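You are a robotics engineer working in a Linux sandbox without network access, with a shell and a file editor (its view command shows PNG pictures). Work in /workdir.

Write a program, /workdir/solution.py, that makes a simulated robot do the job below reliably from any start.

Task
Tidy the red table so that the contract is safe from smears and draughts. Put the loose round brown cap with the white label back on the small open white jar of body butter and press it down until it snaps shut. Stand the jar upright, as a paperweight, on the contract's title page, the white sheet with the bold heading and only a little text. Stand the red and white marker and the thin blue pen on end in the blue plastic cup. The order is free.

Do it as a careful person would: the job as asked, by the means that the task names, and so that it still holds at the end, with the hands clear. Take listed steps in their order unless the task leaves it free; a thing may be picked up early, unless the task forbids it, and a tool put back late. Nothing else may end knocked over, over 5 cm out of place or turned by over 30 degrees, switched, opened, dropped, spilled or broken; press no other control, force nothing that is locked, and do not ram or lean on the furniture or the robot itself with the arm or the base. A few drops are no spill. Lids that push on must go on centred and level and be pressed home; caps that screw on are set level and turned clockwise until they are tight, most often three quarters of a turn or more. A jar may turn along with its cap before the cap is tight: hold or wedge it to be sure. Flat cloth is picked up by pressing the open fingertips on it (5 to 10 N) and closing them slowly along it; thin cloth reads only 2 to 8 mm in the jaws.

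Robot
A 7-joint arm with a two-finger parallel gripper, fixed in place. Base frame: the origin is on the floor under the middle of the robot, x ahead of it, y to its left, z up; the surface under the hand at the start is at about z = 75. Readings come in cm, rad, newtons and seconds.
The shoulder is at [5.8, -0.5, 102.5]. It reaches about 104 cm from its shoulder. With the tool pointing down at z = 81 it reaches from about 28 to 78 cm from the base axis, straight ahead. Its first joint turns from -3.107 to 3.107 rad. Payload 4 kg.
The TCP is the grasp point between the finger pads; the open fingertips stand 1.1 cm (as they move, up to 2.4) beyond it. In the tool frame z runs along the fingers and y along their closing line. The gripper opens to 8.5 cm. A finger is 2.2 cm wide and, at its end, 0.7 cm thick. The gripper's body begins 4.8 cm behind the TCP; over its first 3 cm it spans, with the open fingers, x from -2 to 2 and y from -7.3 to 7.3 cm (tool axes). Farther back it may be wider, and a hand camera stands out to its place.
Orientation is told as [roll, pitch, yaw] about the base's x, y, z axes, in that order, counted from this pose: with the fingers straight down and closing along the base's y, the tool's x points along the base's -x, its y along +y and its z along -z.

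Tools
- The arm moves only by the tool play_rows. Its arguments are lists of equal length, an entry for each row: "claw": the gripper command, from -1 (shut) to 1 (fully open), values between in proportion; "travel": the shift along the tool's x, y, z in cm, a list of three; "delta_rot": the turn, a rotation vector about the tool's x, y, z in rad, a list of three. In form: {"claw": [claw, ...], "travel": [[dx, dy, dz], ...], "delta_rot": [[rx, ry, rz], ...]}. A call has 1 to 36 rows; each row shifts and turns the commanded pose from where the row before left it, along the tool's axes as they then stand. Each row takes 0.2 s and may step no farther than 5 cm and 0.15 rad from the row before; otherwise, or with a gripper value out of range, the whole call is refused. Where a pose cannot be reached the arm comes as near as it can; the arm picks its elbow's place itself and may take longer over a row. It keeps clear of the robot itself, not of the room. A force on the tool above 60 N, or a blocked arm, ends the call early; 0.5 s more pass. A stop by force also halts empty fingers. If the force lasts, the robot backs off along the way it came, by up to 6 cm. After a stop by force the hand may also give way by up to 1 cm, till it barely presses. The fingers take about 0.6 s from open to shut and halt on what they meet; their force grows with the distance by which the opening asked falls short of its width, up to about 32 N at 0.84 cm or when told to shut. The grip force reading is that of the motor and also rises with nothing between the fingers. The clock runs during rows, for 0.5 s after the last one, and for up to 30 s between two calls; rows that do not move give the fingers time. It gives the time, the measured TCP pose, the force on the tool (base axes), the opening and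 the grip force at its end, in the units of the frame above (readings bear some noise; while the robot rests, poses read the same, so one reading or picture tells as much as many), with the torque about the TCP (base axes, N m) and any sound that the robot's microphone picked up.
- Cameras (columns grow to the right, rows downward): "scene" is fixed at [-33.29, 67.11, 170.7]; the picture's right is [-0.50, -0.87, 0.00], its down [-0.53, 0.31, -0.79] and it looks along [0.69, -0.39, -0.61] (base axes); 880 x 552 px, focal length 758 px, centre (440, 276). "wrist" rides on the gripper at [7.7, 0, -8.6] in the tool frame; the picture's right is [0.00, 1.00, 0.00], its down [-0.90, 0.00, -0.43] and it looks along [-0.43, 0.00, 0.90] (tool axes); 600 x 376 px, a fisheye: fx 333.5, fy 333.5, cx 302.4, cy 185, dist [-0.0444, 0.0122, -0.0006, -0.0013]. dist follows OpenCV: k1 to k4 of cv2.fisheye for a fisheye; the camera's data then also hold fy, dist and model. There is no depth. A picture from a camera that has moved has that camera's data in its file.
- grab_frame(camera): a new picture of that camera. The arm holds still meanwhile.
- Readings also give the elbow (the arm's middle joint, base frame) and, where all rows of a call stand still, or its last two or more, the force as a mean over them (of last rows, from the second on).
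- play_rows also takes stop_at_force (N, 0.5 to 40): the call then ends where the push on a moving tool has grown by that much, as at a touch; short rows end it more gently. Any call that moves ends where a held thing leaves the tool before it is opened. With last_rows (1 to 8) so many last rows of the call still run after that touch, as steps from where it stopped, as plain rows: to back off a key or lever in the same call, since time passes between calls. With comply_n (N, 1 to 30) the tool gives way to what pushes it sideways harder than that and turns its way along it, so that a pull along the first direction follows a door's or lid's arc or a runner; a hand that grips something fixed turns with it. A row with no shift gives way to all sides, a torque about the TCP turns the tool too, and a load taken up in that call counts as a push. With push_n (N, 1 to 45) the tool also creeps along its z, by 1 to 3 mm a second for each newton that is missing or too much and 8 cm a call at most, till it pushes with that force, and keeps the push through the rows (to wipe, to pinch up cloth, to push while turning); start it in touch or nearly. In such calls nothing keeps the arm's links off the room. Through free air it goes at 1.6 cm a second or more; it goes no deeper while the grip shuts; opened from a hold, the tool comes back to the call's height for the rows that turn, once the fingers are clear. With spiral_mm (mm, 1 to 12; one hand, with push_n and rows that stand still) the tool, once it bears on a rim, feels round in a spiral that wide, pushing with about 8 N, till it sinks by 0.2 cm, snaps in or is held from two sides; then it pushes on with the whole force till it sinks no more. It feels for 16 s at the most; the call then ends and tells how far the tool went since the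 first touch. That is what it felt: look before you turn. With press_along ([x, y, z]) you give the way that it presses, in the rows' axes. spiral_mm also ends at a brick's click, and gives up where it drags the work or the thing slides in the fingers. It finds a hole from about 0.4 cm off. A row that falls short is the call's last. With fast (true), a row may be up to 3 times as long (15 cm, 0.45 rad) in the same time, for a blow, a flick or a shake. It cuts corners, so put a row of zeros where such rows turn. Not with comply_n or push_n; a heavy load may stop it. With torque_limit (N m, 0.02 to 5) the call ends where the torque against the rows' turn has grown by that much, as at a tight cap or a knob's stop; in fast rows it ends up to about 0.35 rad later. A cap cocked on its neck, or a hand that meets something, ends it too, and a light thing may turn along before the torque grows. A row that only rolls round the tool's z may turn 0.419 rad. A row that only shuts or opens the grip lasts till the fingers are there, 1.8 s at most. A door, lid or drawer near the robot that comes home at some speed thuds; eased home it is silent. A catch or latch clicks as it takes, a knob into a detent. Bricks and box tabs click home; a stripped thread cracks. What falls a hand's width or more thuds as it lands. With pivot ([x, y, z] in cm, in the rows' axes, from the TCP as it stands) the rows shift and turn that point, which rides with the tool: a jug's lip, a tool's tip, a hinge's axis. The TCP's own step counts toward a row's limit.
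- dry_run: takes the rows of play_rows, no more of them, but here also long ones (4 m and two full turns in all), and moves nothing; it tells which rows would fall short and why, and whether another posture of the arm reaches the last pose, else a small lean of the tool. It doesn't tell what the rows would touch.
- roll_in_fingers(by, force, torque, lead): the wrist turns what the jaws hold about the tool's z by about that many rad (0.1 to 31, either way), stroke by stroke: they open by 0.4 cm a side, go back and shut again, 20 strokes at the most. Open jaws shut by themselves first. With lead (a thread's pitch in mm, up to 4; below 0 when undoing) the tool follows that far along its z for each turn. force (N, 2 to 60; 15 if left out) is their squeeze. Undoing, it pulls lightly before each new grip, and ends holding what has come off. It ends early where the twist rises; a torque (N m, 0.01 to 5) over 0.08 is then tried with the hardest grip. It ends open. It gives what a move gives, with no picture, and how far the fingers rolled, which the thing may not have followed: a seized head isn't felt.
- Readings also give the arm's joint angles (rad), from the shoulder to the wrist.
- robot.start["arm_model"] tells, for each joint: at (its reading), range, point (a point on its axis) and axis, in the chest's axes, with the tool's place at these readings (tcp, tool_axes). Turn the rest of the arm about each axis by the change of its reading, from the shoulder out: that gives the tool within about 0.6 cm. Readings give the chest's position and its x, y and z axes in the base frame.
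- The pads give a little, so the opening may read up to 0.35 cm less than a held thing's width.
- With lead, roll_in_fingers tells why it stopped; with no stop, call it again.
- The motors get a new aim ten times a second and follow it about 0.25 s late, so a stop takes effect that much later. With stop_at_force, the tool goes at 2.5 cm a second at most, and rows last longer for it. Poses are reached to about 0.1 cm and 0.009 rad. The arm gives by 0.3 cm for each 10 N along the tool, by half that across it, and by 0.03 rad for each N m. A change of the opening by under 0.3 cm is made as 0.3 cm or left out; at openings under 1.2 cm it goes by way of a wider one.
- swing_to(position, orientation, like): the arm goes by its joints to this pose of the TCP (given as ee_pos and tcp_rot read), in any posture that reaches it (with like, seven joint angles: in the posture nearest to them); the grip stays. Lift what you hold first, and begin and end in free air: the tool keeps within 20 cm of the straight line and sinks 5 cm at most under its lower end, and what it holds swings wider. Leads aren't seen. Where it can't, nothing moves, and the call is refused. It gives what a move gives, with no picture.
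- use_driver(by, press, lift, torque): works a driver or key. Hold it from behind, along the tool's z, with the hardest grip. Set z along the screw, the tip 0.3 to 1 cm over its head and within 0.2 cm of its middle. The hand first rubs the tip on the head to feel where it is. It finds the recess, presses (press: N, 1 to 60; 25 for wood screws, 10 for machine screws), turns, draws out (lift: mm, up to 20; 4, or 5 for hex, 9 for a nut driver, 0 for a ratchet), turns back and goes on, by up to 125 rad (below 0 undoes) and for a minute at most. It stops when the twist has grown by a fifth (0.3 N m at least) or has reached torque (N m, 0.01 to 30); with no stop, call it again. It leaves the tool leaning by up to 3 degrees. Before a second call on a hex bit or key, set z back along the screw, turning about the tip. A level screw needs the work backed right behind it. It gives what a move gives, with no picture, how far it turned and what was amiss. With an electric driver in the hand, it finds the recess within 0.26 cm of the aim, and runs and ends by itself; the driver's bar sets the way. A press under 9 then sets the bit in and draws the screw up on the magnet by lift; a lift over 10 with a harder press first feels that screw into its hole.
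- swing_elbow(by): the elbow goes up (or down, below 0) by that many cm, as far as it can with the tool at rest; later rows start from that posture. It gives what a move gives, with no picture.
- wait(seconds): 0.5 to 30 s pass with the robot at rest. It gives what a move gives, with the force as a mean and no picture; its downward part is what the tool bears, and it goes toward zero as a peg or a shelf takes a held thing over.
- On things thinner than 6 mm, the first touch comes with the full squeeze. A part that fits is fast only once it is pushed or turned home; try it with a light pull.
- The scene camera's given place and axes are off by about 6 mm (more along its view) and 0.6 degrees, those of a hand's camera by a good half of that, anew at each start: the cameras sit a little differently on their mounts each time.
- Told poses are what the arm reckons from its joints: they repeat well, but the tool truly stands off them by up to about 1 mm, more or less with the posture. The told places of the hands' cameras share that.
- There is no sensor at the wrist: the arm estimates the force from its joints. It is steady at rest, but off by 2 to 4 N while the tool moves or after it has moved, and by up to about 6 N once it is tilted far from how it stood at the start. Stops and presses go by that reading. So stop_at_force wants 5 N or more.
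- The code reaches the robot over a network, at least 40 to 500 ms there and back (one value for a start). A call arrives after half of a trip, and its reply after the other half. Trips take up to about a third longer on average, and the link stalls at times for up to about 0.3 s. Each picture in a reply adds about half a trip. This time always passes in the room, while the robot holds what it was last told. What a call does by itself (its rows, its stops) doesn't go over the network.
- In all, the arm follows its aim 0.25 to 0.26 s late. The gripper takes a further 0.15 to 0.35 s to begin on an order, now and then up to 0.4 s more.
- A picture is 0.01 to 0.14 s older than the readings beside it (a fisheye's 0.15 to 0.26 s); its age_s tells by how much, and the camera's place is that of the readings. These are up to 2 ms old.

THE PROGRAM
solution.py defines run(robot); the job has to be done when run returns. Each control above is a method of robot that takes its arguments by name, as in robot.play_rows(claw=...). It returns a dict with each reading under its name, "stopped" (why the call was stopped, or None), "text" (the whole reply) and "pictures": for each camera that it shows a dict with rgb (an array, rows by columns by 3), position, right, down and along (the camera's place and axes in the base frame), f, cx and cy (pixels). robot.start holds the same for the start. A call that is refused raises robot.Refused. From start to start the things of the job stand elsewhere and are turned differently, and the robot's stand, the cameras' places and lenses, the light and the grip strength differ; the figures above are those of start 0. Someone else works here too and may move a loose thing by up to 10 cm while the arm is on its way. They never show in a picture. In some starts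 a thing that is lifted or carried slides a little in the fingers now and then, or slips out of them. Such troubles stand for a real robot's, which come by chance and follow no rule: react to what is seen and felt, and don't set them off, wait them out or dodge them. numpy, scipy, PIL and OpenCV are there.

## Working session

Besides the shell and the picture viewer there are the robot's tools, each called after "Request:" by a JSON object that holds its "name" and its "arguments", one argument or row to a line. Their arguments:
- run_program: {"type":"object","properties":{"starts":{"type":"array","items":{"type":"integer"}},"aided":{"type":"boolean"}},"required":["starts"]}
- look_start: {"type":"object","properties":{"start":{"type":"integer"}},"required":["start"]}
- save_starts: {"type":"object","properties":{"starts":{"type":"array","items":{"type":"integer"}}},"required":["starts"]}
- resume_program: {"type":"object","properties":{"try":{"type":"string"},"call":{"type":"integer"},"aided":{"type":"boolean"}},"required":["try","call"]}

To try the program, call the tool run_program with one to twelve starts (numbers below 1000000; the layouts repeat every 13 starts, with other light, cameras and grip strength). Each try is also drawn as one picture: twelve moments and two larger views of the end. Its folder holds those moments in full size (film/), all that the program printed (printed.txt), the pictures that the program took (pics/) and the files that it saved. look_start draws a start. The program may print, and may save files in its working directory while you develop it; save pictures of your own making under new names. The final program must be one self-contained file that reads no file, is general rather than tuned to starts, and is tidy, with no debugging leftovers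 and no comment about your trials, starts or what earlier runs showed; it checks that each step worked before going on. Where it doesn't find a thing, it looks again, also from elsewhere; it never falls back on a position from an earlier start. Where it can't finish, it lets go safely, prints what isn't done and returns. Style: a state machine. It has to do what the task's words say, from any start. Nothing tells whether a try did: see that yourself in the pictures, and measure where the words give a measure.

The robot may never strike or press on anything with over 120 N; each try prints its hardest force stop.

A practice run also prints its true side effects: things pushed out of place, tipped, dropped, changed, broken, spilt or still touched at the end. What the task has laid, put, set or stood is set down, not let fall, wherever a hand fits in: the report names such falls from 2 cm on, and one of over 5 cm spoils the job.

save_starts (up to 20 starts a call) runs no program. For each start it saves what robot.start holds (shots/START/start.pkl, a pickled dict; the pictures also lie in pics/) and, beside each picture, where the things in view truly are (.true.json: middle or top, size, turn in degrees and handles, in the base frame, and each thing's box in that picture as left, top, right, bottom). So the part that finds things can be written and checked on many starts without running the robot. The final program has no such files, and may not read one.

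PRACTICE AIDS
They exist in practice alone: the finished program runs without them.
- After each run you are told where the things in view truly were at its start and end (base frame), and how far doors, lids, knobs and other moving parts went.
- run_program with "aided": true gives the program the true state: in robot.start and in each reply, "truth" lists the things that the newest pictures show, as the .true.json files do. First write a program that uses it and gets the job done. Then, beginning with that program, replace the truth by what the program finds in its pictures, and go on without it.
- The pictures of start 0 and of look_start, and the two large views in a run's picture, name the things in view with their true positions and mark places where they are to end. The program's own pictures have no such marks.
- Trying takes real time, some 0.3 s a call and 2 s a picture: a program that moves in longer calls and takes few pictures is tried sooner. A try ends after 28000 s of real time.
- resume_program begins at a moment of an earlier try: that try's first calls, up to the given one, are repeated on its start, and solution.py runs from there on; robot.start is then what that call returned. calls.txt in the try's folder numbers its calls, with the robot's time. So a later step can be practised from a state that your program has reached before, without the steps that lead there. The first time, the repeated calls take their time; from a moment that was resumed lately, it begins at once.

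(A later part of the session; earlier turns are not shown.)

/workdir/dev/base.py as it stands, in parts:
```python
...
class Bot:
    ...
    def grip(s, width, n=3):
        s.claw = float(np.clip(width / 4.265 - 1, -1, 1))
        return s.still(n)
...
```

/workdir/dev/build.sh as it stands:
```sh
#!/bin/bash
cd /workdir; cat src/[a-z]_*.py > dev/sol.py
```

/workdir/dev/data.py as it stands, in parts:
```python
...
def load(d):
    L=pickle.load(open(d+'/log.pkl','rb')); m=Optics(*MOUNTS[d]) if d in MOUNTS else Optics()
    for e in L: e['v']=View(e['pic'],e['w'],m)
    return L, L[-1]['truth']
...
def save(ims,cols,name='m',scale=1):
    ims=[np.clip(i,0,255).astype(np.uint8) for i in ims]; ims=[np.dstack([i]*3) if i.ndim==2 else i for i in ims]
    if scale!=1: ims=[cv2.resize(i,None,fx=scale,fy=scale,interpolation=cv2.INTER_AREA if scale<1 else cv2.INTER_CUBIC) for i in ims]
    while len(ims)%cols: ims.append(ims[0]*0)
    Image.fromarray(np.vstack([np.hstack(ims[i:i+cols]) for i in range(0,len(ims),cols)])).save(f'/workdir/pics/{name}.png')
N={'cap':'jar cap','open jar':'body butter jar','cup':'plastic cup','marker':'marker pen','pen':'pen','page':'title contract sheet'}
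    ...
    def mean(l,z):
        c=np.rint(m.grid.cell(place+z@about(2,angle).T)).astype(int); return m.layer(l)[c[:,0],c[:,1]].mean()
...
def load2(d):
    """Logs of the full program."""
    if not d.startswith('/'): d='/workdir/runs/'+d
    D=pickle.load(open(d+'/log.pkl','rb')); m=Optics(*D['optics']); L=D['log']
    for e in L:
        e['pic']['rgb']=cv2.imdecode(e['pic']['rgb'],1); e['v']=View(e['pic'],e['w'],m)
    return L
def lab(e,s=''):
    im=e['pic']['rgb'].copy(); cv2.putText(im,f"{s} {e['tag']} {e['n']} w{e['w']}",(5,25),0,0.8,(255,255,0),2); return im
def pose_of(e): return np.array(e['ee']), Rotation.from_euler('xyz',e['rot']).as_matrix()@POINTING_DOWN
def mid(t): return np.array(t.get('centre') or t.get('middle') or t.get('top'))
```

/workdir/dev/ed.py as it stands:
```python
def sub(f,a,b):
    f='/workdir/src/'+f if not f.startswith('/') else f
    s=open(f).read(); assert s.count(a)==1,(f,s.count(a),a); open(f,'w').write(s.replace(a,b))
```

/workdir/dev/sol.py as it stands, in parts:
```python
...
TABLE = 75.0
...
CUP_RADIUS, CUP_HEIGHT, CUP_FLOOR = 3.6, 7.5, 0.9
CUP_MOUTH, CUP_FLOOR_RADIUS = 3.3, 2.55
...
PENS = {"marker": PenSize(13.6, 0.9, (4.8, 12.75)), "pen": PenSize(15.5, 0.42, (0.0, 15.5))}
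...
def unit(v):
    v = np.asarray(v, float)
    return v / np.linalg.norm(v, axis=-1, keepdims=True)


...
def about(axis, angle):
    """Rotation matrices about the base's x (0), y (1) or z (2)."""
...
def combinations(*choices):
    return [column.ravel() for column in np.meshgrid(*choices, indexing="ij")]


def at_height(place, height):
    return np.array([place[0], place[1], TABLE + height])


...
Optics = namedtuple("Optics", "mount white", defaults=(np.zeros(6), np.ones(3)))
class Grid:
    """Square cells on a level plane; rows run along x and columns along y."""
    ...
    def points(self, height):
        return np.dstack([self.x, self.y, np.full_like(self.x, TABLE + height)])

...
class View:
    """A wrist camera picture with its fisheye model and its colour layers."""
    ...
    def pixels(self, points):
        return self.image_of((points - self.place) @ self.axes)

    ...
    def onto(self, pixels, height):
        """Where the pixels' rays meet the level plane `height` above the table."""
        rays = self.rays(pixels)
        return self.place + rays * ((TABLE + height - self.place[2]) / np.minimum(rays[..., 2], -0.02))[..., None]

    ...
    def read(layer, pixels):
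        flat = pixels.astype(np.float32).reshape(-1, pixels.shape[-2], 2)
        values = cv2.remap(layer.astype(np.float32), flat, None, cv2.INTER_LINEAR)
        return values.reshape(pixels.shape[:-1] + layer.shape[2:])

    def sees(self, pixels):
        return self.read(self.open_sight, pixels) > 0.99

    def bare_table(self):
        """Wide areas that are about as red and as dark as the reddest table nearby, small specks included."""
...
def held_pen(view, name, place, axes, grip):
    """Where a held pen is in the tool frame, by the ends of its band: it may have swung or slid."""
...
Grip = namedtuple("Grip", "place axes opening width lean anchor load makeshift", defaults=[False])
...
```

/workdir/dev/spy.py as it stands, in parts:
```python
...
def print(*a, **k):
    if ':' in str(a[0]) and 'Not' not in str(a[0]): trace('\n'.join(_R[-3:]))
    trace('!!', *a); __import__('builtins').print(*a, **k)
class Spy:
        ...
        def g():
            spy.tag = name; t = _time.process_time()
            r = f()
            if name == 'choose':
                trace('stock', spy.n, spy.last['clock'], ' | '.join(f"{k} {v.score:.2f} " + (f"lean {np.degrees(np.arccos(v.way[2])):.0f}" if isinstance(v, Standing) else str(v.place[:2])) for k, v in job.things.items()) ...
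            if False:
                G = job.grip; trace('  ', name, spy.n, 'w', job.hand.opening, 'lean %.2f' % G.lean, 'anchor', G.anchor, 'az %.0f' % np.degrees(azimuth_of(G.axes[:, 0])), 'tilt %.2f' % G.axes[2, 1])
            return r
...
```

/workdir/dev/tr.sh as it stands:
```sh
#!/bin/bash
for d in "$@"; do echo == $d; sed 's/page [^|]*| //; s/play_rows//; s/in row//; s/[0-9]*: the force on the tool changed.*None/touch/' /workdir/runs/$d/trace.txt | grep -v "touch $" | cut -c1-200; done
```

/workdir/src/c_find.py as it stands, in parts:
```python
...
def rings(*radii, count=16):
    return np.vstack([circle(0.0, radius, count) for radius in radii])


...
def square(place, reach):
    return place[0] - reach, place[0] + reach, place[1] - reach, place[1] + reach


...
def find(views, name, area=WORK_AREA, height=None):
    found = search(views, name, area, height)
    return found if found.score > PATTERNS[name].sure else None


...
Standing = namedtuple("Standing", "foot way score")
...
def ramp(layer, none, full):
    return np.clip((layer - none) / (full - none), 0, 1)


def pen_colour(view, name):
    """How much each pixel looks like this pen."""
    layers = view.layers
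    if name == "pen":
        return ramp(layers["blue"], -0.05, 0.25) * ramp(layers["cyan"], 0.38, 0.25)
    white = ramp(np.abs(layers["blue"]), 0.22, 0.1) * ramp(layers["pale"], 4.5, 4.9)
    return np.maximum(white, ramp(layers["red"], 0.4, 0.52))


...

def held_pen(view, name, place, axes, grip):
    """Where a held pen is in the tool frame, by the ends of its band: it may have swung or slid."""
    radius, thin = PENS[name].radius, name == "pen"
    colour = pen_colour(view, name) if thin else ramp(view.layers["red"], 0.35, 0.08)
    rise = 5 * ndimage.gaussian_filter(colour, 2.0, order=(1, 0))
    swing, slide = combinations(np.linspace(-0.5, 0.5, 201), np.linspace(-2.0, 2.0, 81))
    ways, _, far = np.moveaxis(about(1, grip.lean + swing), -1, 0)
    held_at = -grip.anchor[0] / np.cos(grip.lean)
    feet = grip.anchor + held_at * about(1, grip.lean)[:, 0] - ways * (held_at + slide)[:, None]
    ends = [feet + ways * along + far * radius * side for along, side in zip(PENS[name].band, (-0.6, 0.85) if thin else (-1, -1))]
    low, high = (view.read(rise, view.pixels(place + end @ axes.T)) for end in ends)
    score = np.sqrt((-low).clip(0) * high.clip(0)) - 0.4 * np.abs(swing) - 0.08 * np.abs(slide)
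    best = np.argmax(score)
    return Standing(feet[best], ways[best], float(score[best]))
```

```bash
cd /workdir; bash dev/tr.sh 024_start10 024_start6 024_start11 024_start2 | grep -v "^   set_down" | sed 's/shut jar [^|]*| //' | cut -c1-170
```

```text
== 024_start10
stock 49 86.4 cup 1.16 [55.87 19.58] | open jar 1.09 [34.91 22.48] | cap 1.15 [42.11  4.02] | marker 0.93 [61.61 10.34] | pen 1.01 [ 45.85 -31.36] -> TAKE_CAP cap
  grasp 59 cap w 7.18 g 39.2 z 76.68 lean 0.00 anchor [-0.01  0.    0.76] az -0 tilt 0.00 
   call 68 135.1  [34.77, 22.42, 81.0] w 7.11 F [-5.5, -3.7, 14.1]  snap 
stock 108 186.9 cup 1.16 [55.86 19.54] | marker 0.93 [61.68 10.34] | pen 1.01 [ 45.85 -31.43] -> TAKE_JAR jar
  grasp 119 jar w 7.11 g 38.6 z 79.88 lean 0.35 anchor [ 0.19 -0.   -0.38] az -45 tilt 0.00 
stock 162 290.5 cup 1.16 [55.8  19.55] | marker 0.94 [61.61 10.34] | pen 1.01 [ 45.92 -31.31] -> TAKE_PEN marker
  grasp 174 marker w 1.67 g 38.2 z 77.38 lean 0.00 anchor [-7.04 -0.    1.53] az -10 tilt 0.00 MAKESHIFT
stock 218 379.9 cup 1.16 [55.83 19.52] | marker 0.97 [62.05  6.14] | pen 1.01 [ 45.85 -31.43] -> TAKE_PEN marker
  grasp 231 marker w 1.67 g 39.1 z 77.64 lean 0.30 anchor [-9.89 -0.    4.89] az -25 tilt 0.00 
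   held 0.92 [0. 0. 0.] 
stock 279 486.0 cup 1.14 [55.86 19.62] | marker 0.89 lean 6 | pen 0.53 lean 7 -> FINISH marker
!! end 279 486.0 cpu 40
== 024_start6
stock 50 87.7 cup 1.16 [71.06 25.54] | open jar 1.06 [52.45 -5.12] | cap 0.96 [42.04 -1.06] | marker 1.11 [58.59  5.22] | pen 1.00 [ 50.28 -35.42] -> TAKE_CAP cap
  grasp 61 cap w 7.2 g 43.6 z 76.68 lean 0.00 anchor [-0.01  0.    0.76] az -0 tilt 0.00 
   call 70 135.3  [52.49, -5.12, 81.07] w 7.2 F [-5.3, -0.1, 14.9]  snap 
stock 109 183.6 cup 1.15 [71.12 25.52] | marker 1.12 [58.61  5.22] | pen 0.99 [ 50.28 -35.35] -> TAKE_JAR jar
  grasp 119 jar w 7.12 g 44.1 z 79.90 lean 0.35 anchor [ 0.14  0.   -0.37] az 30 tilt 0.00 
stock 162 271.3 cup 1.16 [71.09 25.53] | marker 1.07 [58.61  5.17] | pen 1.01 [ 50.28 -35.42] -> TAKE_PEN marker
  grasp 175 marker w 1.68 g 43.9 z 77.61 lean 0.30 anchor [-8.73  0.    4.51] az 34 tilt 0.00 
   held 0.65 [2.91 0.   1.68] USED
      184  [68.61, 26.95, 86.4] [0.26, 0.914, -2.414] w1.68 g43.8 F[0.8, 0.4, 0.0] [-2.85 -0.7   1.87]  as was asked; the commanded pose now lies on the row's line, as fa
      185  [68.65, 26.95, 86.39] [0.26, 0.916, -2.414] w1.68 g44.1 F[0.5, 0.8, 0.3] [-2.77 -0.62  2.  ]  as was asked; the commanded pose now lies on the row's line, as f
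      186  [68.66, 26.95, 86.39] [0.262, 0.916, -2.414] w1.68 g43.5 F[0.9, 0.1, 1.4] [-2.78 -0.64  1.96]  as was asked; the commanded pose now lies on the row's line, as 
!! STAND_PEN: the marker did not come to stand on the cup's floor
stock 232 386.4 cup 1.16 [71.53 25.55] | marker 1.05 [57.32  2.68] | pen 1.00 [ 50.28 -35.42] -> TAKE_PEN marker
  grasp 245 marker w 1.68 g 44.1 z 77.60 lean 0.30 anchor [-9.88 -0.    4.85] az -25 tilt 0.00 
   call 246 418.3  [60.91, 1.06, 80.47] w 0.0 F [-2.2, 0.4, -1.1]  4: the held thing left the tool; the commande None 
      244  [60.9, 1.03, 77.6] [-0.007, -0.298, 2.703] w3.8 g0.1 F[-1.7, 0.1, 0.0] [-0.04 -0.   -0.14] 
      245  [60.91, 1.03, 77.64] [-0.007, -0.298, 2.703] w1.68 g44.1 F[-1.7, 0.0, 1.0] [0. 0. 0.] 
      246  [60.91, 1.06, 80.47] [-0.007, -0.298, 2.703] w0.0 g35.2 F[-2.2, 0.4, -1.1] [-0.88 -0.02 -2.87] stopped  4: the held thing left the tool; the commanded pose is 
!! TAKE_PEN: the thing slipped out of the fingers
stock 284 468.4 cup 1.16 [71.56 25.62] | marker 1.05 [57.48  2.84] | pen 1.00 [ 50.28 -35.42] -> TAKE_PEN marker
  grasp 297 marker w 1.68 g 43.9 z 77.64 lean 0.38 anchor [-9.52 -0.    5.65] az -24 tilt 0.00 
   held 0.94 [-0.07  0.   -0.03] 
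stock 345 574.0 cup 1.08 [71.52 25.61] | marker 0.78 lean 18 | pen 0.99 [ 50.35 -35.49] -> TAKE_PEN pen
  grasp 358 pen w 0.75 g 44.0 z 77.68 lean 0.30 anchor [-11.71   0.     5.99] az 135 tilt 0.00 
   held 0.76 [ 0.05  0.   -0.01] 
stock 411 688.3 cup 1.05 [71.8  25.45] | marker 0.79 lean 19 | pen 0.87 lean 10 -> FINISH pen
!! end 411 688.3 cpu 55
== 024_start11
stock 51 104.4 cup 1.17 [85.59 24.21] | open jar 1.05 [68.95 14.61] | cap 1.13 [52.22 -1.08] | marker 1.17 [80.65 -8.12] | pen 1.04 [ 51.55 -32.86] -> TAKE_CAP cap
  grasp 62 cap w 7.21 g 21.0 z 76.74 lean 0.00 anchor [-0.02  0.    0.82] az -0 tilt 0.00 
   call 72 155.3  [69.22, 14.72, 81.01] w 7.17 F [-3.2, -0.2, 17.7]  snap 
stock 112 219.2 cup 1.17 [85.56 24.21] | marker 1.17 [80.65 -8.12] | pen 1.05 [ 51.48 -32.72] -> TAKE_JAR jar
  grasp 123 jar w 7.1 g 20.5 z 79.88 lean 0.35 anchor [ 0.12  0.   -0.4 ] az 15 tilt 0.00 
stock 166 324.5 cup 1.17 [85.6  24.21] | marker 1.17 [80.65 -8.12] | pen 1.05 [ 51.41 -32.72] -> TAKE_PEN marker
  grasp 182 marker w 1.68 g 21.0 z 78.28 lean -0.25 anchor [6.86 0.   3.96] az 10 tilt 0.30 MAKESHIFT
stock 227 438.5 cup 1.17 [85.61 24.15] | marker 1.12 [69.92 -4.31] | pen 1.05 [ 51.48 -32.72] -> TAKE_PEN marker
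  grasp 240 marker w 1.68 g 20.3 z 77.86 lean 0.30 anchor [-10.79   0.     5.12] az 123 tilt 0.00 
   held 0.92 [0.35 0.   0.12] 
stock 288 563.7 cup 1.03 [85.47 24.05] | marker 0.99 lean 15 | pen 1.05 [ 51.48 -32.79] -> TAKE_PEN pen
  grasp 301 pen w 0.0 g 15.8 z 77.93 lean 0.30 anchor [-11.69   0.     5.98] az 96 tilt 0.00 
      299  [51.04, -27.69, 77.82] [0.0, -0.3, -1.461] w2.83 g0.0 F[0.5, 0.4, 0.4] [0.84 0.06 2.46]  as was asked; the commanded pose now lies on the row's line, as far al
      300  [50.95, -27.73, 77.93] [-0.002, -0.3, -1.461] w2.83 g0.1 F[0.4, 0.4, -0.5] [-0.04 -0.   -0.14] 
      301  [50.99, -27.7, 77.96] [0.0, -0.3, -1.461] w0.0 g15.8 F[0.5, 0.0, -0.3] [0. 0. 0.] 
!! TAKE_PEN: the fingers shut to 0.0 cm, not to about 0.8
stock 339 663.3 cup 1.04 [85.52 24.03] | marker 0.99 lean 12 | pen 1.04 [ 55.59 -29.12] -> TAKE_PEN pen
  grasp 352 pen w 0.77 g 20.7 z 77.94 lean 0.30 anchor [-11.62   0.     5.95] az 98 tilt 0.00 
   call 355 704.1 swing_to [55.62, -23.54, 87.16] w 0.0 F [-0.1, 0.2, -0.4]  thing left the tool; the commanded pose is now the  thud 
      353  [54.96, -24.12, 80.96] [-0.004, -0.295, -1.429] w0.77 g21.0 F[0.4, 0.5, -1.9] [-0.87 -0.01 -2.87] 
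      354  [54.89, -24.08, 87.0] [-0.004, -0.295, -1.429] w0.77 g20.7 F[0.5, -0.2, -1.3] [-1.74 -0.02 -5.72] 
      355 swing_to [55.62, -23.54, 87.16] [-0.002, -0.283, -1.464] w0.0 g15.6 F[-0.1, 0.2, -0.4] False rd: thud
stopped: the held thing left the tool; the commanded pose is now the measured one
!! STAND_PEN: the arm was stopped or lost its load on the way
stock 393 765.7 cup 1.03 [85.47 23.99] | marker 0.98 lean 8 | pen 1.03 [ 55.38 -28.96] -> TAKE_PEN pen
  grasp 406 pen w 0.77 g 20.9 z 77.92 lean 0.30 anchor [-12.62   0.     6.26] az 95 tilt 0.00 
   held 0.89 [0.07 0.   0.05] 
stock 454 890.2 cup 1.01 [86.27 24.05] | marker 0.64 lean 18 | pen 0.73 lean 32 -> FINISH pen
!! end 454 890.2 cpu 59
== 024_start2
stock 50 84.2 cup 1.17 [82.04 17.39] | open jar 1.06 [58.68  6.74] | cap 1.04 [52.01 -5.79] | marker 1.06 [75.78 -5.81] | pen 0.87 [ 55.98 -41.49] -> TAKE_CAP cap
  grasp 61 cap w 7.2 g 22.7 z 76.73 lean 0.00 anchor [0.01 0.   0.81] az -0 tilt 0.00 
   call 70 124.0  [58.59, 6.68, 81.04] w 7.2 F [-2.5, -1.4, 11.8]  snap 
stock 109 171.4 cup 1.17 [82.03 17.44] | marker 1.06 [75.78 -5.81] | pen 0.88 [ 56.05 -41.49] -> TAKE_JAR jar
  grasp 120 jar w 7.16 g 22.9 z 79.94 lean 0.35 anchor [ 0.1  -0.   -0.35] az -0 tilt 0.00 
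stock 163 253.2 cup 1.17 [82.07 17.41] | marker 1.07 [75.71 -5.79] | pen 0.87 [ 56.05 -41.49] -> TAKE_PEN marker
  grasp 175 marker w 1.68 g 22.8 z 77.39 lean 0.00 anchor [-7.    0.    1.52] az 80 tilt 0.00 MAKESHIFT
stock 219 340.4 cup 1.17 [82.05 17.41] | marker 1.01 [69.71 -4.68] | pen 0.87 [ 56.12 -41.42] -> TAKE_PEN marker
  grasp 231 marker w 1.68 g 22.9 z 77.61 lean 0.30 anchor [-9.89 -0.    4.84] az 78 tilt 0.00 
   held 0.88 [0.08 0.   0.69] USED
stock 278 434.0 cup 1.07 [82.04 17.43] | marker 0.88 lean 11 | pen 0.87 [ 55.91 -41.56] -> TAKE_PEN pen
  grasp 291 pen w 0.76 g 22.7 z 77.69 lean 0.30 anchor [-11.72  -0.     5.98] az -144 tilt 0.00 
   call 294 469.1 swing_to [67.07, -25.52, 91.47] w 0.0 F [1.8, 1.8, 0.2]  thing left the tool; the commanded pose is now the  None 
      292  [51.86, -44.51, 80.75] [-0.004, -0.305, 0.632] w0.76 g22.9 F[0.9, -0.8, -2.2] [-0.91 -0.01 -2.86] 
      293  [51.84, -44.49, 86.62] [-0.002, -0.305, 0.63] w0.76 g22.8 F[1.7, 1.3, -1.9] [-1.78 -0.02 -5.67] 
      294 swing_to [67.07, -25.52, 91.47] [-0.009, -0.007, 1.986] w0.0 g18.8 F[1.8, 1.8, 0.2] False 1, 1.0]]
stopped: the held thing left the tool; the commanded pose is now the measured one
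!! STAND_PEN: the arm was stopped or lost its load on the way
stock 333 516.1 cup 1.07 [82.07 17.46] | marker 0.89 lean 16 | pen 1.08 [ 65.37 -23.44] -> TAKE_PEN pen
  grasp 350 pen w 0.76 g 23.2 z 77.77 lean -0.25 anchor [-6.79  0.    0.71] az -76 tilt -0.14 MAKESHIFT
      354 swing_to [60.01, -20.87, 91.79] [-0.143, 0.248, 1.031] w0.76 g23.0 F[0.0, -1.3, -1.0] False 
      355  [59.94, -20.82, 86.67] [-0.154, 0.248, 1.028] w0.76 g22.6 F[0.0, -1.3, 0.9] [-1.21  0.74  4.81] 
      356  [60.0, -20.88, 81.83] [-0.156, 0.248, 1.028] w0.0 g18.2 F[-0.1, -1.1, 0.3] [-1.18  0.69  4.71] 
!! LAY_PEN: the thing slipped out of the fingers
   call 357 559.3  [59.97, -20.87, 81.85] w 0.0 F [-0.2, -1.2, -0.3]  1: the held thing left the tool; the commande None 
stock 394 607.8 cup 1.07 [82.1  17.47] | marker 0.89 lean 10 | pen 1.09 [ 59.42 -22.31] -> TAKE_PEN pen
  grasp 406 pen w 0.76 g 22.8 z 77.72 lean 0.38 anchor [-12.26   0.     7.35] az -117 tilt 0.00 
   held 0.77 [0.05 0.   0.12] 
stock 454 705.3 cup 1.04 [82.04 17.5 ] | marker 0.90 lean 21 | pen 0.82 lean 9 -> FINISH pen
!! end 454 705.3 cpu 59
```

```bash
cd /workdir/dev; cat > t1.py <<'E'
from data import *
ims=[]
for d in ['024_start10','024_start11','024_start7','024_start2']:
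    L=load2(d); E=[e for e in L if e['tag']=='inspect_cup'][-3:]
    for e in E:
        c=mid(e['truth']['plastic cup']); p=e['v'].pixels(at_height(c,8)[None])[0].astype(int)
        im=np.pad(e['pic']['rgb'],((140,140),(140,140),(0,0)))[p[1]:p[1]+280,p[0]:p[0]+280]; ims.append(im)
save(ims,6,scale=1)
E
python3 t1.py
```

```text
(no output)
```

View /workdir/pics/m.png

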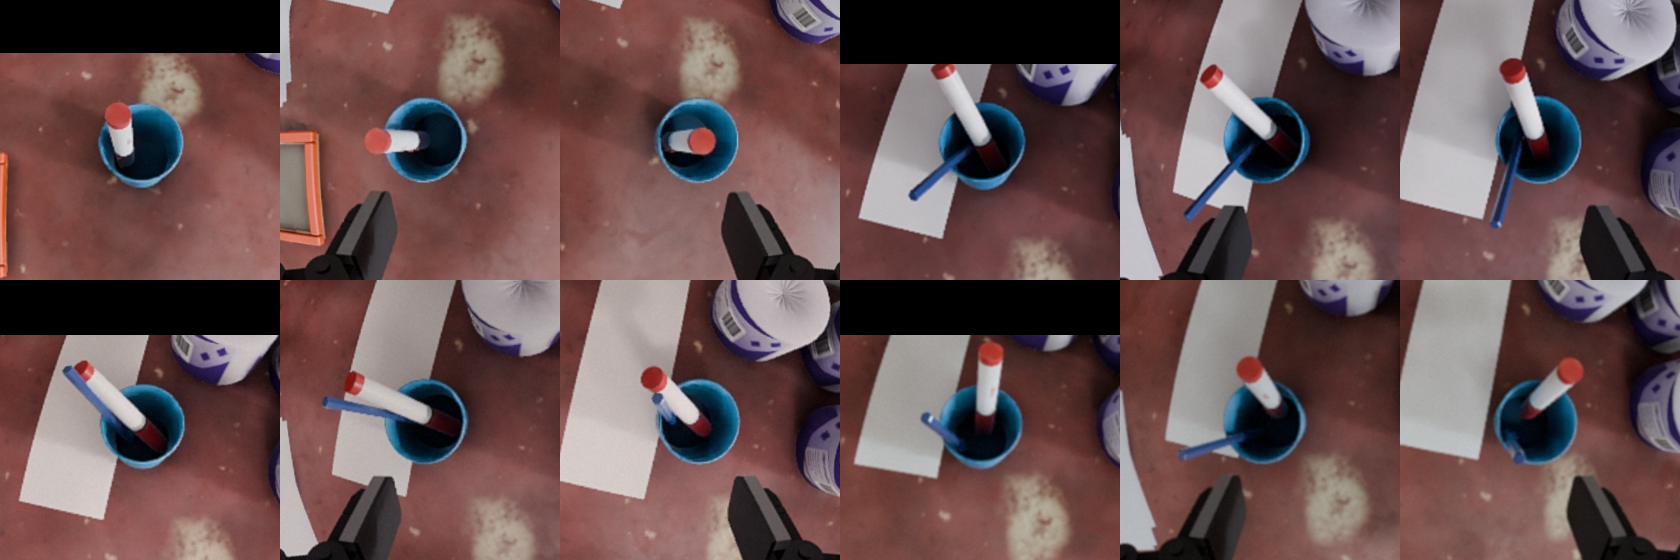

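```bash
cd /workdir/dev; cat > t1.py <<'E'
from data import *
ims=[]
for d in ['024_start6','024_start2']:
    L=load2(d); E=[e for e in L if e['tag'] in('stand_pen','entry')][:2]
    for e in E:
        p,A=pose_of(e); t=e['truth']['marker pen']; g=Grip(*e['grip'])
        y=np.radians(t['yaw']); 
        print(d,e['tag'],'centre in tool',(mid(t)-p)@A,'tilt',t['tilt'],'expected centre',g.load[:,:3].mean(0),'tool lean %.0f'%np.degrees(np.arccos(-A[2,2])),'lean',np.degrees(g.lean), 'cup',mid(e['truth']['plastic cup']))
        ims.append(lab(e))
save(ims,2,scale=1)
E
python3 t1.py; grep -n "call 18" ../runs/024_start6/trace.txt | cut -c1-150
```

```text
024_start6 stand_pen centre in tool [-1.85 -0.14  3.74] tilt 59 expected centre [-2.29  0.    2.33] tool lean 25 lean 17.188733853924695 cup [71.1 25.7 78.8]
024_start6 entry centre in tool [-1.85 -0.1   3.72] tilt 87 expected centre [-0.39  0.    2.1 ] tool lean 54 lean 36.9557777859381 cup [71.1 25.7 78.8]
024_start2 stand_pen centre in tool [-3.6  -0.15  3.14] tilt 46 expected centre [-3.44 -0.    2.68] tool lean 25 lean 17.188733853924695 cup [82.1 17.4 78.8]
024_start2 entry centre in tool [-3.53 -0.16  3.18] tilt 84 expected centre [-3.46 -0.    3.1 ] tool lean 63 lean 20.91295952227505 cup [82.1 17.4 78.8]
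15:   call 183 315.1 play_rows [68.74, 26.96, 86.4] w 1.68 F [-0.5, 0.3, 2.0] in row 13: the force on the tool changed by as much  None 
16:   call 184 316.6 play_rows [68.61, 26.95, 86.4] w 1.68 F [0.8, 0.4, 0.0] in row 5: the force on the tool changed by as much a None 
17:   call 185 318.2 play_rows [68.65, 26.95, 86.39] w 1.68 F [0.5, 0.8, 0.3] in row 5: the force on the tool changed by as much a None 
18:   call 186 319.5 play_rows [68.66, 26.95, 86.39] w 1.68 F [0.9, 0.1, 1.4] in row 3: the force on the tool changed by as much a None 
```

View /workdir/pics/m.png

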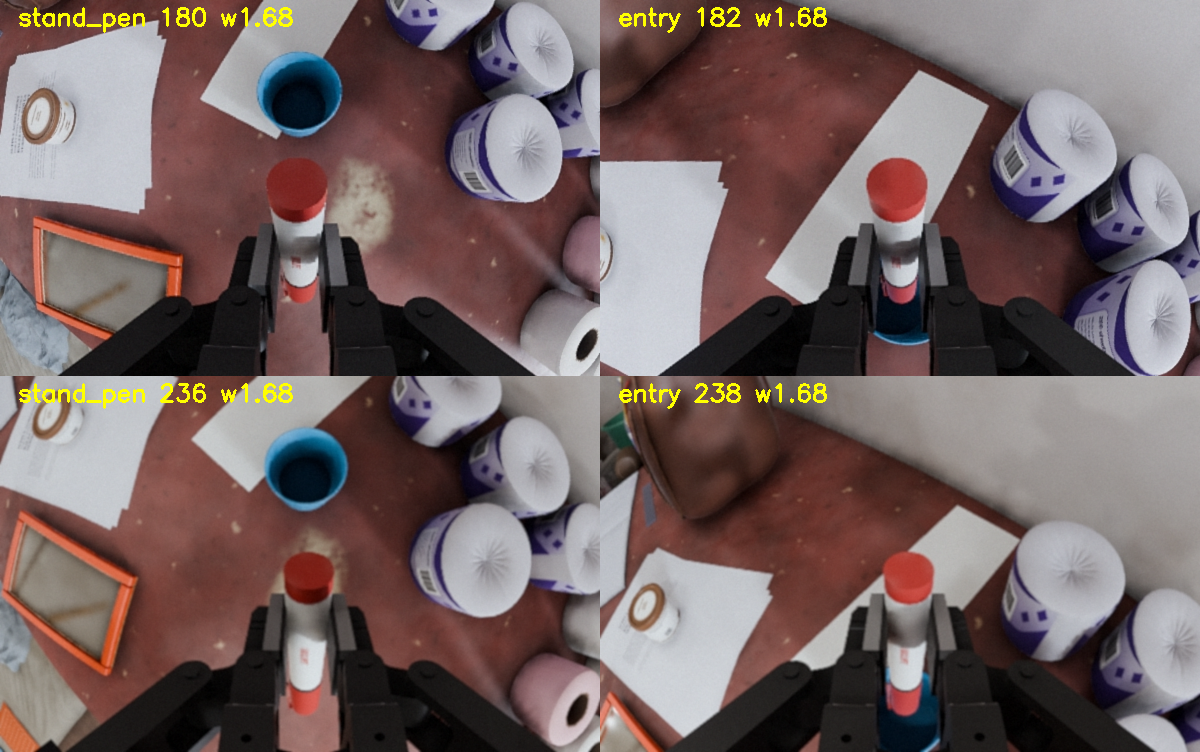

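```bash
cd /workdir/dev; cat > mkheld.py <<'E'
from data import *
import os
out=[]; cups=[]
for d in sorted(glob.glob('/workdir/runs/0*_start*')):
    r=int(os.path.basename(d)[:3])
    if r<14 or not os.path.exists(d+'/log.pkl'): continue
    D=pickle.load(open(d+'/log.pkl','rb'))
    for i,e in enumerate(D['log']):
        if 'marker pen' not in e['truth']: continue
        if e['tag']=='stand_pen' and e['grip']: out.append((os.path.basename(d),D['optics'],e))
        if e['tag']=='inspect_cup' and D['log'][i-1]['tag']!='inspect_cup': cups.append((os.path.basename(d),D['optics'],D['log'][i:i+3]))
pickle.dump(out,open('held.pkl','wb')); pickle.dump(cups,open('cups.pkl','wb')); print(len(out),len(cups))
E
python3 mkheld.py; cat > t_held.py <<'E'
from data import *
def items():
    for d,o,e in pickle.load(open('held.pkl','rb')):
        e['pic']['rgb']=cv2.imdecode(e['pic']['rgb'],1); e['v']=View(e['pic'],e['w'],Optics(*o))
        p,A=pose_of(e); g=Grip(*e['grip']); n=e['goal']; t=e['truth'][N[n]]
        c=(mid(t)-p)@A; sw=np.radians(t['tilt'])-np.arccos(-A[2,2])-g.lean
        way=about(1,g.lean+sw)[:,0]; foot=c-way*PENS[n].length/2
        yield d,e,n,p,A,g,foot,way,sw
if __name__=='__main__':
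  for d,e,n,p,A,g,foot,way,sw in items():
    h=held_pen(e['v'],n,p,A,g); R=about(1,g.lean+sw)
    w0=about(1,g.lean)[:,0]; s=(1.0-g.anchor[0])/w0[0]; mv=foot+way*s-(g.anchor+w0*s)
    print(d,e['n'],n,'swing %.2f'%sw,'move',mv[[0,2]],'| est %.2f'%h.score,'sw %.2f'%(-np.arcsin(h.way[2])-g.lean),'err along,across',((h.foot-foot)@R)[[0,2]])
E
python3 t_held.py
```

```text
28 43
014_start1 154 marker swing 1.27 move [-4.45 -3.22] | est 0.00 sw 0.00 err along,across [ 4.8  -6.43]
014_start1 198 pen swing 0.06 move [-0.1  -0.29] | est 0.84 sw 0.01 err along,across [-0.24 -0.44]
017_start1 168 marker swing 0.16 move [-0.11 -0.06] | est 0.88 sw 0.16 err along,across [ 0.18 -0.06]
017_start1 221 pen swing 0.03 move [-0.21 -0.12] | est 0.86 sw -0.01 err along,across [-0.13 -0.3 ]
017_start11 206 marker swing -0.01 move [-0.3   0.17] | est 0.95 sw 0.01 err along,across [0.29 0.05]
017_start11 329 pen swing 0.03 move [-0.35 -0.06] | est 0.70 sw -0.01 err along,across [-0.03 -0.31]
017_start12 207 marker swing 0.01 move [-0.1   0.09] | est 0.94 sw 0.00 err along,across [ 0.13 -0.12]
017_start12 352 pen swing 0.07 move [-0.23 -0.23] | est 0.89 sw 0.01 err along,across [-0.14 -0.48]
017_start2 198 marker swing -0.01 move [-0.19  0.12] | est 0.90 sw -0.00 err along,across [0.16 0.03]
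017_start2 363 pen swing 0.07 move [-0.04 -0.27] | est 0.87 sw 0.02 err along,across [-0.11 -0.47]
017_start4 213 marker swing 0.07 move [-0.25 -0.15] | est 0.85 sw 0.01 err along,across [ 0.23 -0.48]
017_start4 307 pen swing 0.08 move [-0.08 -0.33] | est 0.88 sw 0.01 err along,across [-0.06 -0.61]
017_start9 154 marker swing 0.02 move [-0.2  -0.08] | est 0.94 sw 0.01 err along,across [ 0.03 -0.08]
017_start9 257 pen swing 0.10 move [-0.13 -0.3 ] | est 0.89 sw 0.05 err along,across [ 0.1  -0.41]
024_start10 236 marker swing -0.00 move [-0.12  0.09] | est 0.92 sw 0.00 err along,across [0.14 0.01]
024_start11 245 marker swing -0.01 move [-0.18  0.38] | est 0.92 sw 0.02 err along,across [0.59 0.01]
024_start11 411 pen swing 1.13 move [-5.37 -4.4 ] | est 0.89 sw 0.01 err along,across [ 4.55 -6.9 ]
024_start2 236 marker swing 0.06 move [-0.31  0.02] | est 0.88 sw 0.07 err along,across [0.15 0.02]
024_start2 411 pen swing 0.06 move [ 0.03 -0.46] | est 0.77 sw 0.01 err along,across [-0.21 -0.27]
024_start5 193 marker swing -0.00 move [0.02 0.04] | est 0.94 sw 0.01 err along,across [0.14 0.11]
024_start5 258 pen swing 0.04 move [-0.11 -0.15] | est 0.86 sw 0.01 err along,across [ 0.01 -0.3 ]
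024_start6 180 marker swing 0.29 move [-0.03  0.37] | est 0.65 sw 0.35 err along,across [ 2.13 -0.16]
024_start6 302 marker swing -0.00 move [-0.12  0.13] | est 0.94 sw -0.01 err along,across [ 0.11 -0.11]
024_start6 368 pen swing 0.03 move [ 0.07 -0.2 ] | est 0.76 sw 0.00 err along,across [-0.07 -0.22]
024_start7 179 marker swing 0.01 move [-0.17 -0.04] | est 0.93 sw 0.01 err along,across [ 0.1 -0. ]
024_start7 241 pen swing 0.06 move [-0.18 -0.45] | est 0.78 sw -0.01 err along,across [-0.3  -0.45]
024_start8 190 marker swing -0.01 move [-0.11  0.13] | est 0.92 sw 0.01 err along,across [0.29 0.08]
024_start8 254 pen swing 0.08 move [-0.15 -0.31] | est 0.83 sw 0.01 err along,across [-0.29 -0.7 ]
```

```bash
cd /workdir/dev; cat > e1.py <<'E'
from ed import sub
s=open('/workdir/src/c_find.py').read()
s=s[:s.index('def held_pen')]+'''def held_pen(view, name, place, axes, grip):
    """Where a held pen is in the tool frame, by the ends of its band: it may have swung or sunk."""
    size, thin = PENS[name], name == "pen"
    colour = pen_colour(view, name) if thin else ramp(view.layers["red"], 0.35, 0.08)
    rise = 5 * ndimage.gaussian_filter(colour, 2.0, order=(1, 0))
    swing, sink = combinations(np.linspace(-0.4, 0.6, 201), np.linspace(-0.6, 1.0, 41))
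    ways, _, far = np.moveaxis(about(1, grip.lean + swing), -1, 0)
    held_at = (1.0 - grip.anchor[0]) / np.cos(grip.lean)
    feet = grip.anchor + held_at * (about(1, grip.lean)[:, 0] - ways) + far * sink[:, None]
    sides = (-0.6, 0.85) if thin else (-1, -1)
    ends = [feet + ways * along + far * size.radius * side for along, side in zip(size.band, sides)]
    low, high = (view.read(rise, view.pixels(place + end @ axes.T)) for end in ends)
    score = np.sqrt((-low).clip(0) * high.clip(0)) - 0.4 * np.abs(swing) - 0.2 * np.abs(sink)
    best = np.argmax(score)
    return Standing(feet[best], ways[best], float(score[best]))
'''
open('/workdir/src/c_find.py','w').write(s)
E
python3 e1.py; cat >> t_held.py <<'E'
E
sed -i "s/'| est %.2f'%h.score,/'| est %.2f'%h.score,'shift %.2f'%np.linalg.norm(h.foot-g.anchor),'centre err',(h.foot+h.way*PENS[n].length\/2-foot-way*PENS[n].length\/2)[[0,2]],/; s/'move',mv\[\[0,2\]\],//; s/,'err along,across',((h.foot-foot)@R)\[\[0,2\]\]//" t_held.py; python3 t_held.py
```

```text
014_start1 154 marker swing 1.27 | est 0.00 shift 0.00 centre err [ 0.06 -0.02] sw 0.00
014_start1 198 pen swing 0.06 | est 0.79 shift 0.01 centre err [-0.06 -0.18] sw 0.02
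017_start1 168 marker swing 0.16 | est 0.85 shift 1.59 centre err [ 0.04 -0.06] sw 0.15
017_start1 221 pen swing 0.03 | est 0.83 shift 0.28 centre err [ 0.09 -0.29] sw 0.00
017_start11 206 marker swing -0.01 | est 0.94 shift 0.02 centre err [ 0.3  -0.16] sw 0.01
017_start11 329 pen swing 0.03 | est 0.66 shift 0.23 centre err [ 0.21 -0.37] sw 0.01
017_start12 207 marker swing 0.01 | est 0.94 shift 0.00 centre err [ 0.1  -0.11] sw 0.00
017_start12 352 pen swing 0.07 | est 0.84 shift 0.06 centre err [ 0.05 -0.29] sw 0.02
017_start2 198 marker swing -0.01 | est 0.89 shift 0.04 centre err [ 0.19 -0.12] sw -0.00
017_start2 363 pen swing 0.07 | est 0.86 shift 0.39 centre err [-0.09 -0.03] sw 0.03
017_start4 213 marker swing 0.07 | est 0.84 shift 0.00 centre err [ 0.12 -0.14] sw 0.00
017_start4 307 pen swing 0.08 | est 0.89 shift 0.08 centre err [-0.04 -0.  ] sw 0.01
017_start9 154 marker swing 0.02 | est 0.91 shift 0.04 centre err [ 0.16 -0.09] sw 0.02
017_start9 257 pen swing 0.10 | est 0.89 shift 0.64 centre err [0.01 0.06] sw 0.04
024_start10 236 marker swing -0.00 | est 0.92 shift 0.00 centre err [ 0.13 -0.06] sw 0.00
024_start11 245 marker swing -0.01 | est 0.90 shift 0.28 centre err [ 0.26 -0.13] sw 0.01
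024_start11 411 pen swing 1.13 | est 0.88 shift 0.11 centre err [ 0.08 -0.05] sw 0.01
024_start2 236 marker swing 0.06 | est 0.86 shift 0.64 centre err [ 0.26 -0.15] sw 0.07
024_start2 411 pen swing 0.06 | est 0.78 shift 0.14 centre err [-0.15  0.18] sw 0.01
024_start5 193 marker swing -0.00 | est 0.93 shift 0.12 centre err [0.02 0.1 ] sw 0.00
024_start5 258 pen swing 0.04 | est 0.86 shift 0.09 centre err [ 0.04 -0.04] sw 0.01
024_start6 180 marker swing 0.29 | est 0.77 shift 3.23 centre err [ 0.18 -0.14] sw 0.29
024_start6 302 marker swing -0.00 | est 0.93 shift 0.00 centre err [ 0.12 -0.12] sw 0.00
024_start6 368 pen swing 0.03 | est 0.75 shift 0.03 centre err [-0.12  0.06] sw -0.01
024_start7 179 marker swing 0.01 | est 0.93 shift 0.07 centre err [ 0.16 -0.01] sw 0.01
024_start7 241 pen swing 0.06 | est 0.73 shift 0.16 centre err [-0.02 -0.15] sw 0.02
024_start8 190 marker swing -0.01 | est 0.92 shift 0.08 centre err [ 0.14 -0.03] sw 0.00
024_start8 254 pen swing 0.08 | est 0.79 shift 0.01 centre err [-0.06 -0.28] sw 0.02
```

```bash
cd /workdir/dev; cat > e1.py <<'E'
from ed import sub
s=open('/workdir/src/c_find.py').read()
a=s.index('def pen_colour'); b=s.index('def held_pen')
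s=s[:a]+'''def pen_colours(view, name):
    """How much each pixel looks like this pen's shaft, and like its plain end."""
    layers = view.layers
    if name == "pen":
        return [ramp(layers["blue"], -0.05, 0.25) * ramp(layers["cyan"], 0.38, 0.25)] * 2
    return ramp(np.abs(layers["blue"]), 0.22, 0.1) * ramp(layers["pale"], 4.3, 4.7), ramp(layers["red"], 0.38, 0.5)


def search_standing(views, name, cup):
    """The line from the cup's floor over its rim that shows this pen best; its top has to show in all views."""
    size = PENS[name]
    feet = Grid(square(cup.place, 2.4), 0.4).points(CUP_FLOOR).reshape(-1, 3)
    feet = feet[np.linalg.norm((feet - cup.place)[:, :2], axis=1) < CUP_FLOOR_RADIUS - size.radius + 0.4]
    rests = at_height(cup.place, CUP_HEIGHT) + rings(*(CUP_MOUTH - size.radius - np.array([0.1, 0.5, 1.1])), count=60)
    feet, ways = np.repeat(feet, len(rests), axis=0), unit(rests - feet[:, None]).reshape(-1, 3)
    shaft = feet[:, None] + ways[:, None] * np.linspace(7.5, size.length - 2.2, 6)[:, None]
    top = feet[:, None] + ways[:, None] * (size.length - np.array([[0.6], [0.2]]))
    shafts, tops = [], []
    for view in views:
        shaft_colour, top_colour = pen_colours(view, name)
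        pixels = view.pixels(shaft)
        shafts.append(np.where(view.sees(pixels), view.read(shaft_colour, pixels), 0.5).mean(1))
        aside = unit(np.cross(top - view.place, ways[:, None])) * (size.radius + 0.55)
        middle, left, right = (view.read(top_colour, view.pixels(top + k * aside)) for k in (0, -1, 1))
        tops.append(np.where(view.sees(view.pixels(top)), middle - (left + right) / 2, np.nan).mean(1))
    worst = np.where(np.isfinite(tops).sum(0) > 1, np.fmin.reduce(tops), 0).clip(0)
    score = np.sqrt(np.mean(shafts, axis=0) * worst)
    best = np.argmax(score)
    return Standing(feet[best], ways[best], float(score[best]))


'''+s[b:].replace('pen_colour(view, name)','pen_colours(view, name)[0]')
open('/workdir/src/c_find.py','w').write(s)
E
python3 e1.py; cat > t_stand.py <<'E'
from data import *
import sys
F={'marker':[],'pen':[]}; T={'marker':[],'pen':[]}
for d,o,E in pickle.load(open('cups.pkl','rb')):
    V=[]
    for e in E:
        e['pic']['rgb']=cv2.imdecode(e['pic']['rgb'],1); V.append(View(e['pic'],e['w'],Optics(*o)))
    cup=find(V,'cup',square(V[0].place,22)); t=E[-1]['truth']
    for n in PENS:
        s=search_standing(V,n,cup); c=mid(t[N[n]])
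        if c[2]>80:
            err=np.linalg.norm(s.foot+s.way*PENS[n].length/2-c); T[n].append(s.score)
            if err>0.8 or s.score<0.85: print(d,E[0]['n'],n,'%.2f'%s.score,'err %.1f'%err,'lean %.0f'%np.degrees(np.arccos(s.way[2])),90-t[N[n]]['tilt'])
        else:
            F[n].append(s.score)
            if s.score>0.45: print('FALSE',d,E[0]['n'],n,'%.2f'%s.score)
for n in PENS: print(n,'true',np.sort(T[n])[:6],len(T[n]),'false',np.sort(F[n])[-6:],len(F[n]))
E
time python3 t_stand.py
```

```text
024_start10 273 marker 0.84 err 0.5 lean 2 0
024_start11 282 marker 0.85 err 1.0 lean 14 0
024_start11 333 marker 0.85 err 0.7 lean 13 0
024_start11 387 marker 0.84 err 1.0 lean 14 0
024_start11 448 pen 0.83 err 1.0 lean 37 6
024_start2 272 marker 0.88 err 1.3 lean 21 7
024_start2 327 marker 0.88 err 1.3 lean 24 7
024_start2 388 marker 0.88 err 1.2 lean 21 7
024_start2 448 marker 0.87 err 0.9 lean 13 7
024_start2 448 pen 0.92 err 1.1 lean 17 -3
024_start5 230 marker 1.00 err 1.4 lean 22 6
024_start5 295 marker 1.00 err 1.5 lean 24 8
024_start6 339 marker 0.78 err 0.6 lean 7 7
024_start6 405 marker 0.80 err 1.2 lean 14 6
024_start7 216 marker 0.98 err 1.0 lean 13 7
024_start7 278 pen 0.93 err 1.3 lean 24 13
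024_start8 227 marker 1.00 err 1.4 lean 21 9
marker true [0.78 0.8  0.84 0.84 0.85 0.85] 17 false [0.   0.   0.02 0.02 0.03 0.04] 26
pen true [0.83 0.87 0.89 0.92 0.93 1.  ] 6 false [0.24 0.29 0.35 0.38 0.4  0.44] 37
real	0m14.645s
user	0m13.858s
sys	0m1.009s
```

```bash
cd /workdir/dev; cat > e1.py <<'E'
from ed import sub
s=open('/workdir/src/c_find.py').read()
a=s.index('    shaft = feet[:, None]'); b=s.index('    worst = np.where')
s=s[:a]+'''    shaft = feet[:, None] + ways[:, None] * np.linspace(5.5, size.length - 2.2, 6)[:, None]
    top = feet[:, None] + ways[:, None] * (size.length - np.array([[0.6], [0.2]]))

    def across(view, colour, points, offset):
        """The mean colour that far to either side of the points; not a number where they are hidden."""
        aside = unit(np.cross(points - view.place, ways[:, None])) * offset
        pixels = view.pixels(points)
        over_rim = np.linalg.norm((view.onto(pixels, CUP_HEIGHT) - cup.place)[..., :2], axis=-1) < CUP_MOUTH
        seen = view.sees(pixels) & (over_rim | (points[..., 2] > TABLE + CUP_HEIGHT))
        return np.where(seen, sum(view.read(colour, view.pixels(points + k * aside)) for k in (-1, 1)) / 2, np.nan)

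    shafts, tops = [], []
    for view in views:
        shaft_colour, top_colour = pen_colours(view, name)
        shafts.append(np.nan_to_num(across(view, shaft_colour, shaft, 0.7 * size.radius), nan=0.7).mean(1))
        inside, outside = (across(view, top_colour, top, offset) for offset in (0.3 * size.radius, size.radius + 0.55))
        tops.append((inside - outside).mean(1))
'''+s[b:]
open('/workdir/src/c_find.py','w').write(s)
E
python3 e1.py; time python3 t_stand.py
```

```text
024_start11 448 pen 0.78 err 0.4 lean 35 6
024_start2 272 marker 0.84 err 0.2 lean 10 7
024_start2 327 marker 0.83 err 0.2 lean 10 7
024_start2 448 marker 0.84 err 0.2 lean 10 7
024_start2 448 pen 0.85 err 0.8 lean 15 -3
024_start5 295 pen 0.83 err 0.5 lean 11 9
024_start6 339 marker 0.56 err 1.1 lean 11 7
024_start6 405 marker 0.58 err 0.3 lean 5 6
024_start6 405 pen 0.78 err 0.0 lean 7 5
024_start7 278 pen 0.82 err 0.9 lean 20 13
024_start8 291 pen 0.82 err 1.0 lean 15 -4
marker true [0.56 0.58 0.83 0.84 0.84 0.85] 17 false [0.01 0.01 0.02 0.02 0.03 0.04] 26
pen true [0.78 0.78 0.82 0.82 0.83 0.85] 6 false [0.27 0.28 0.31 0.32 0.34 0.35] 37
real	0m41.072s
user	0m37.628s
sys	0m3.665s
```

```bash
cd /workdir/dev; cat > t1.py <<'E'
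from data import *
ims=[]
for d,o,E in pickle.load(open('cups.pkl','rb')):
    if (d,E[0]['n']) not in (('024_start6',339),('024_start2',272)): continue
    V=[]
    for e in E:
        e['pic']['rgb']=cv2.imdecode(e['pic']['rgb'],1); V.append(View(e['pic'],e['w'],Optics(*o)))
    cup=find(V,'cup',square(V[0].place,22)); s=search_standing(V,'marker',cup)
    for v,e in zip(V,E):
        p=v.pixels(at_height(cup.place,10)[None])[0].astype(int); q=v.pixels((s.foot+s.way*13.3)[None])
        print(d,v.read(v.layers['red'],q),np.percentile(v.layers['red'][v.bare_table()>0],[50,95]))
        a,b=pen_colours(v,'marker')
        for im in (e['pic']['rgb'],np.dstack([b,a,a])*255):
            ims.append(np.pad(im,((100,100),(100,100),(0,0)))[p[1]:p[1]+200,p[0]:p[0]+200])
save(ims,6,scale=1.2)
E
python3 t1.py
```

```text
024_start2 [0.62] [0.36 0.44]
024_start2 [0.64] [0.37 0.45]
024_start2 [0.62] [0.37 0.45]
024_start6 [0.59] [0.34 0.41]
024_start6 [0.49] [0.35 0.42]
024_start6 [0.64] [0.35 0.42]
```

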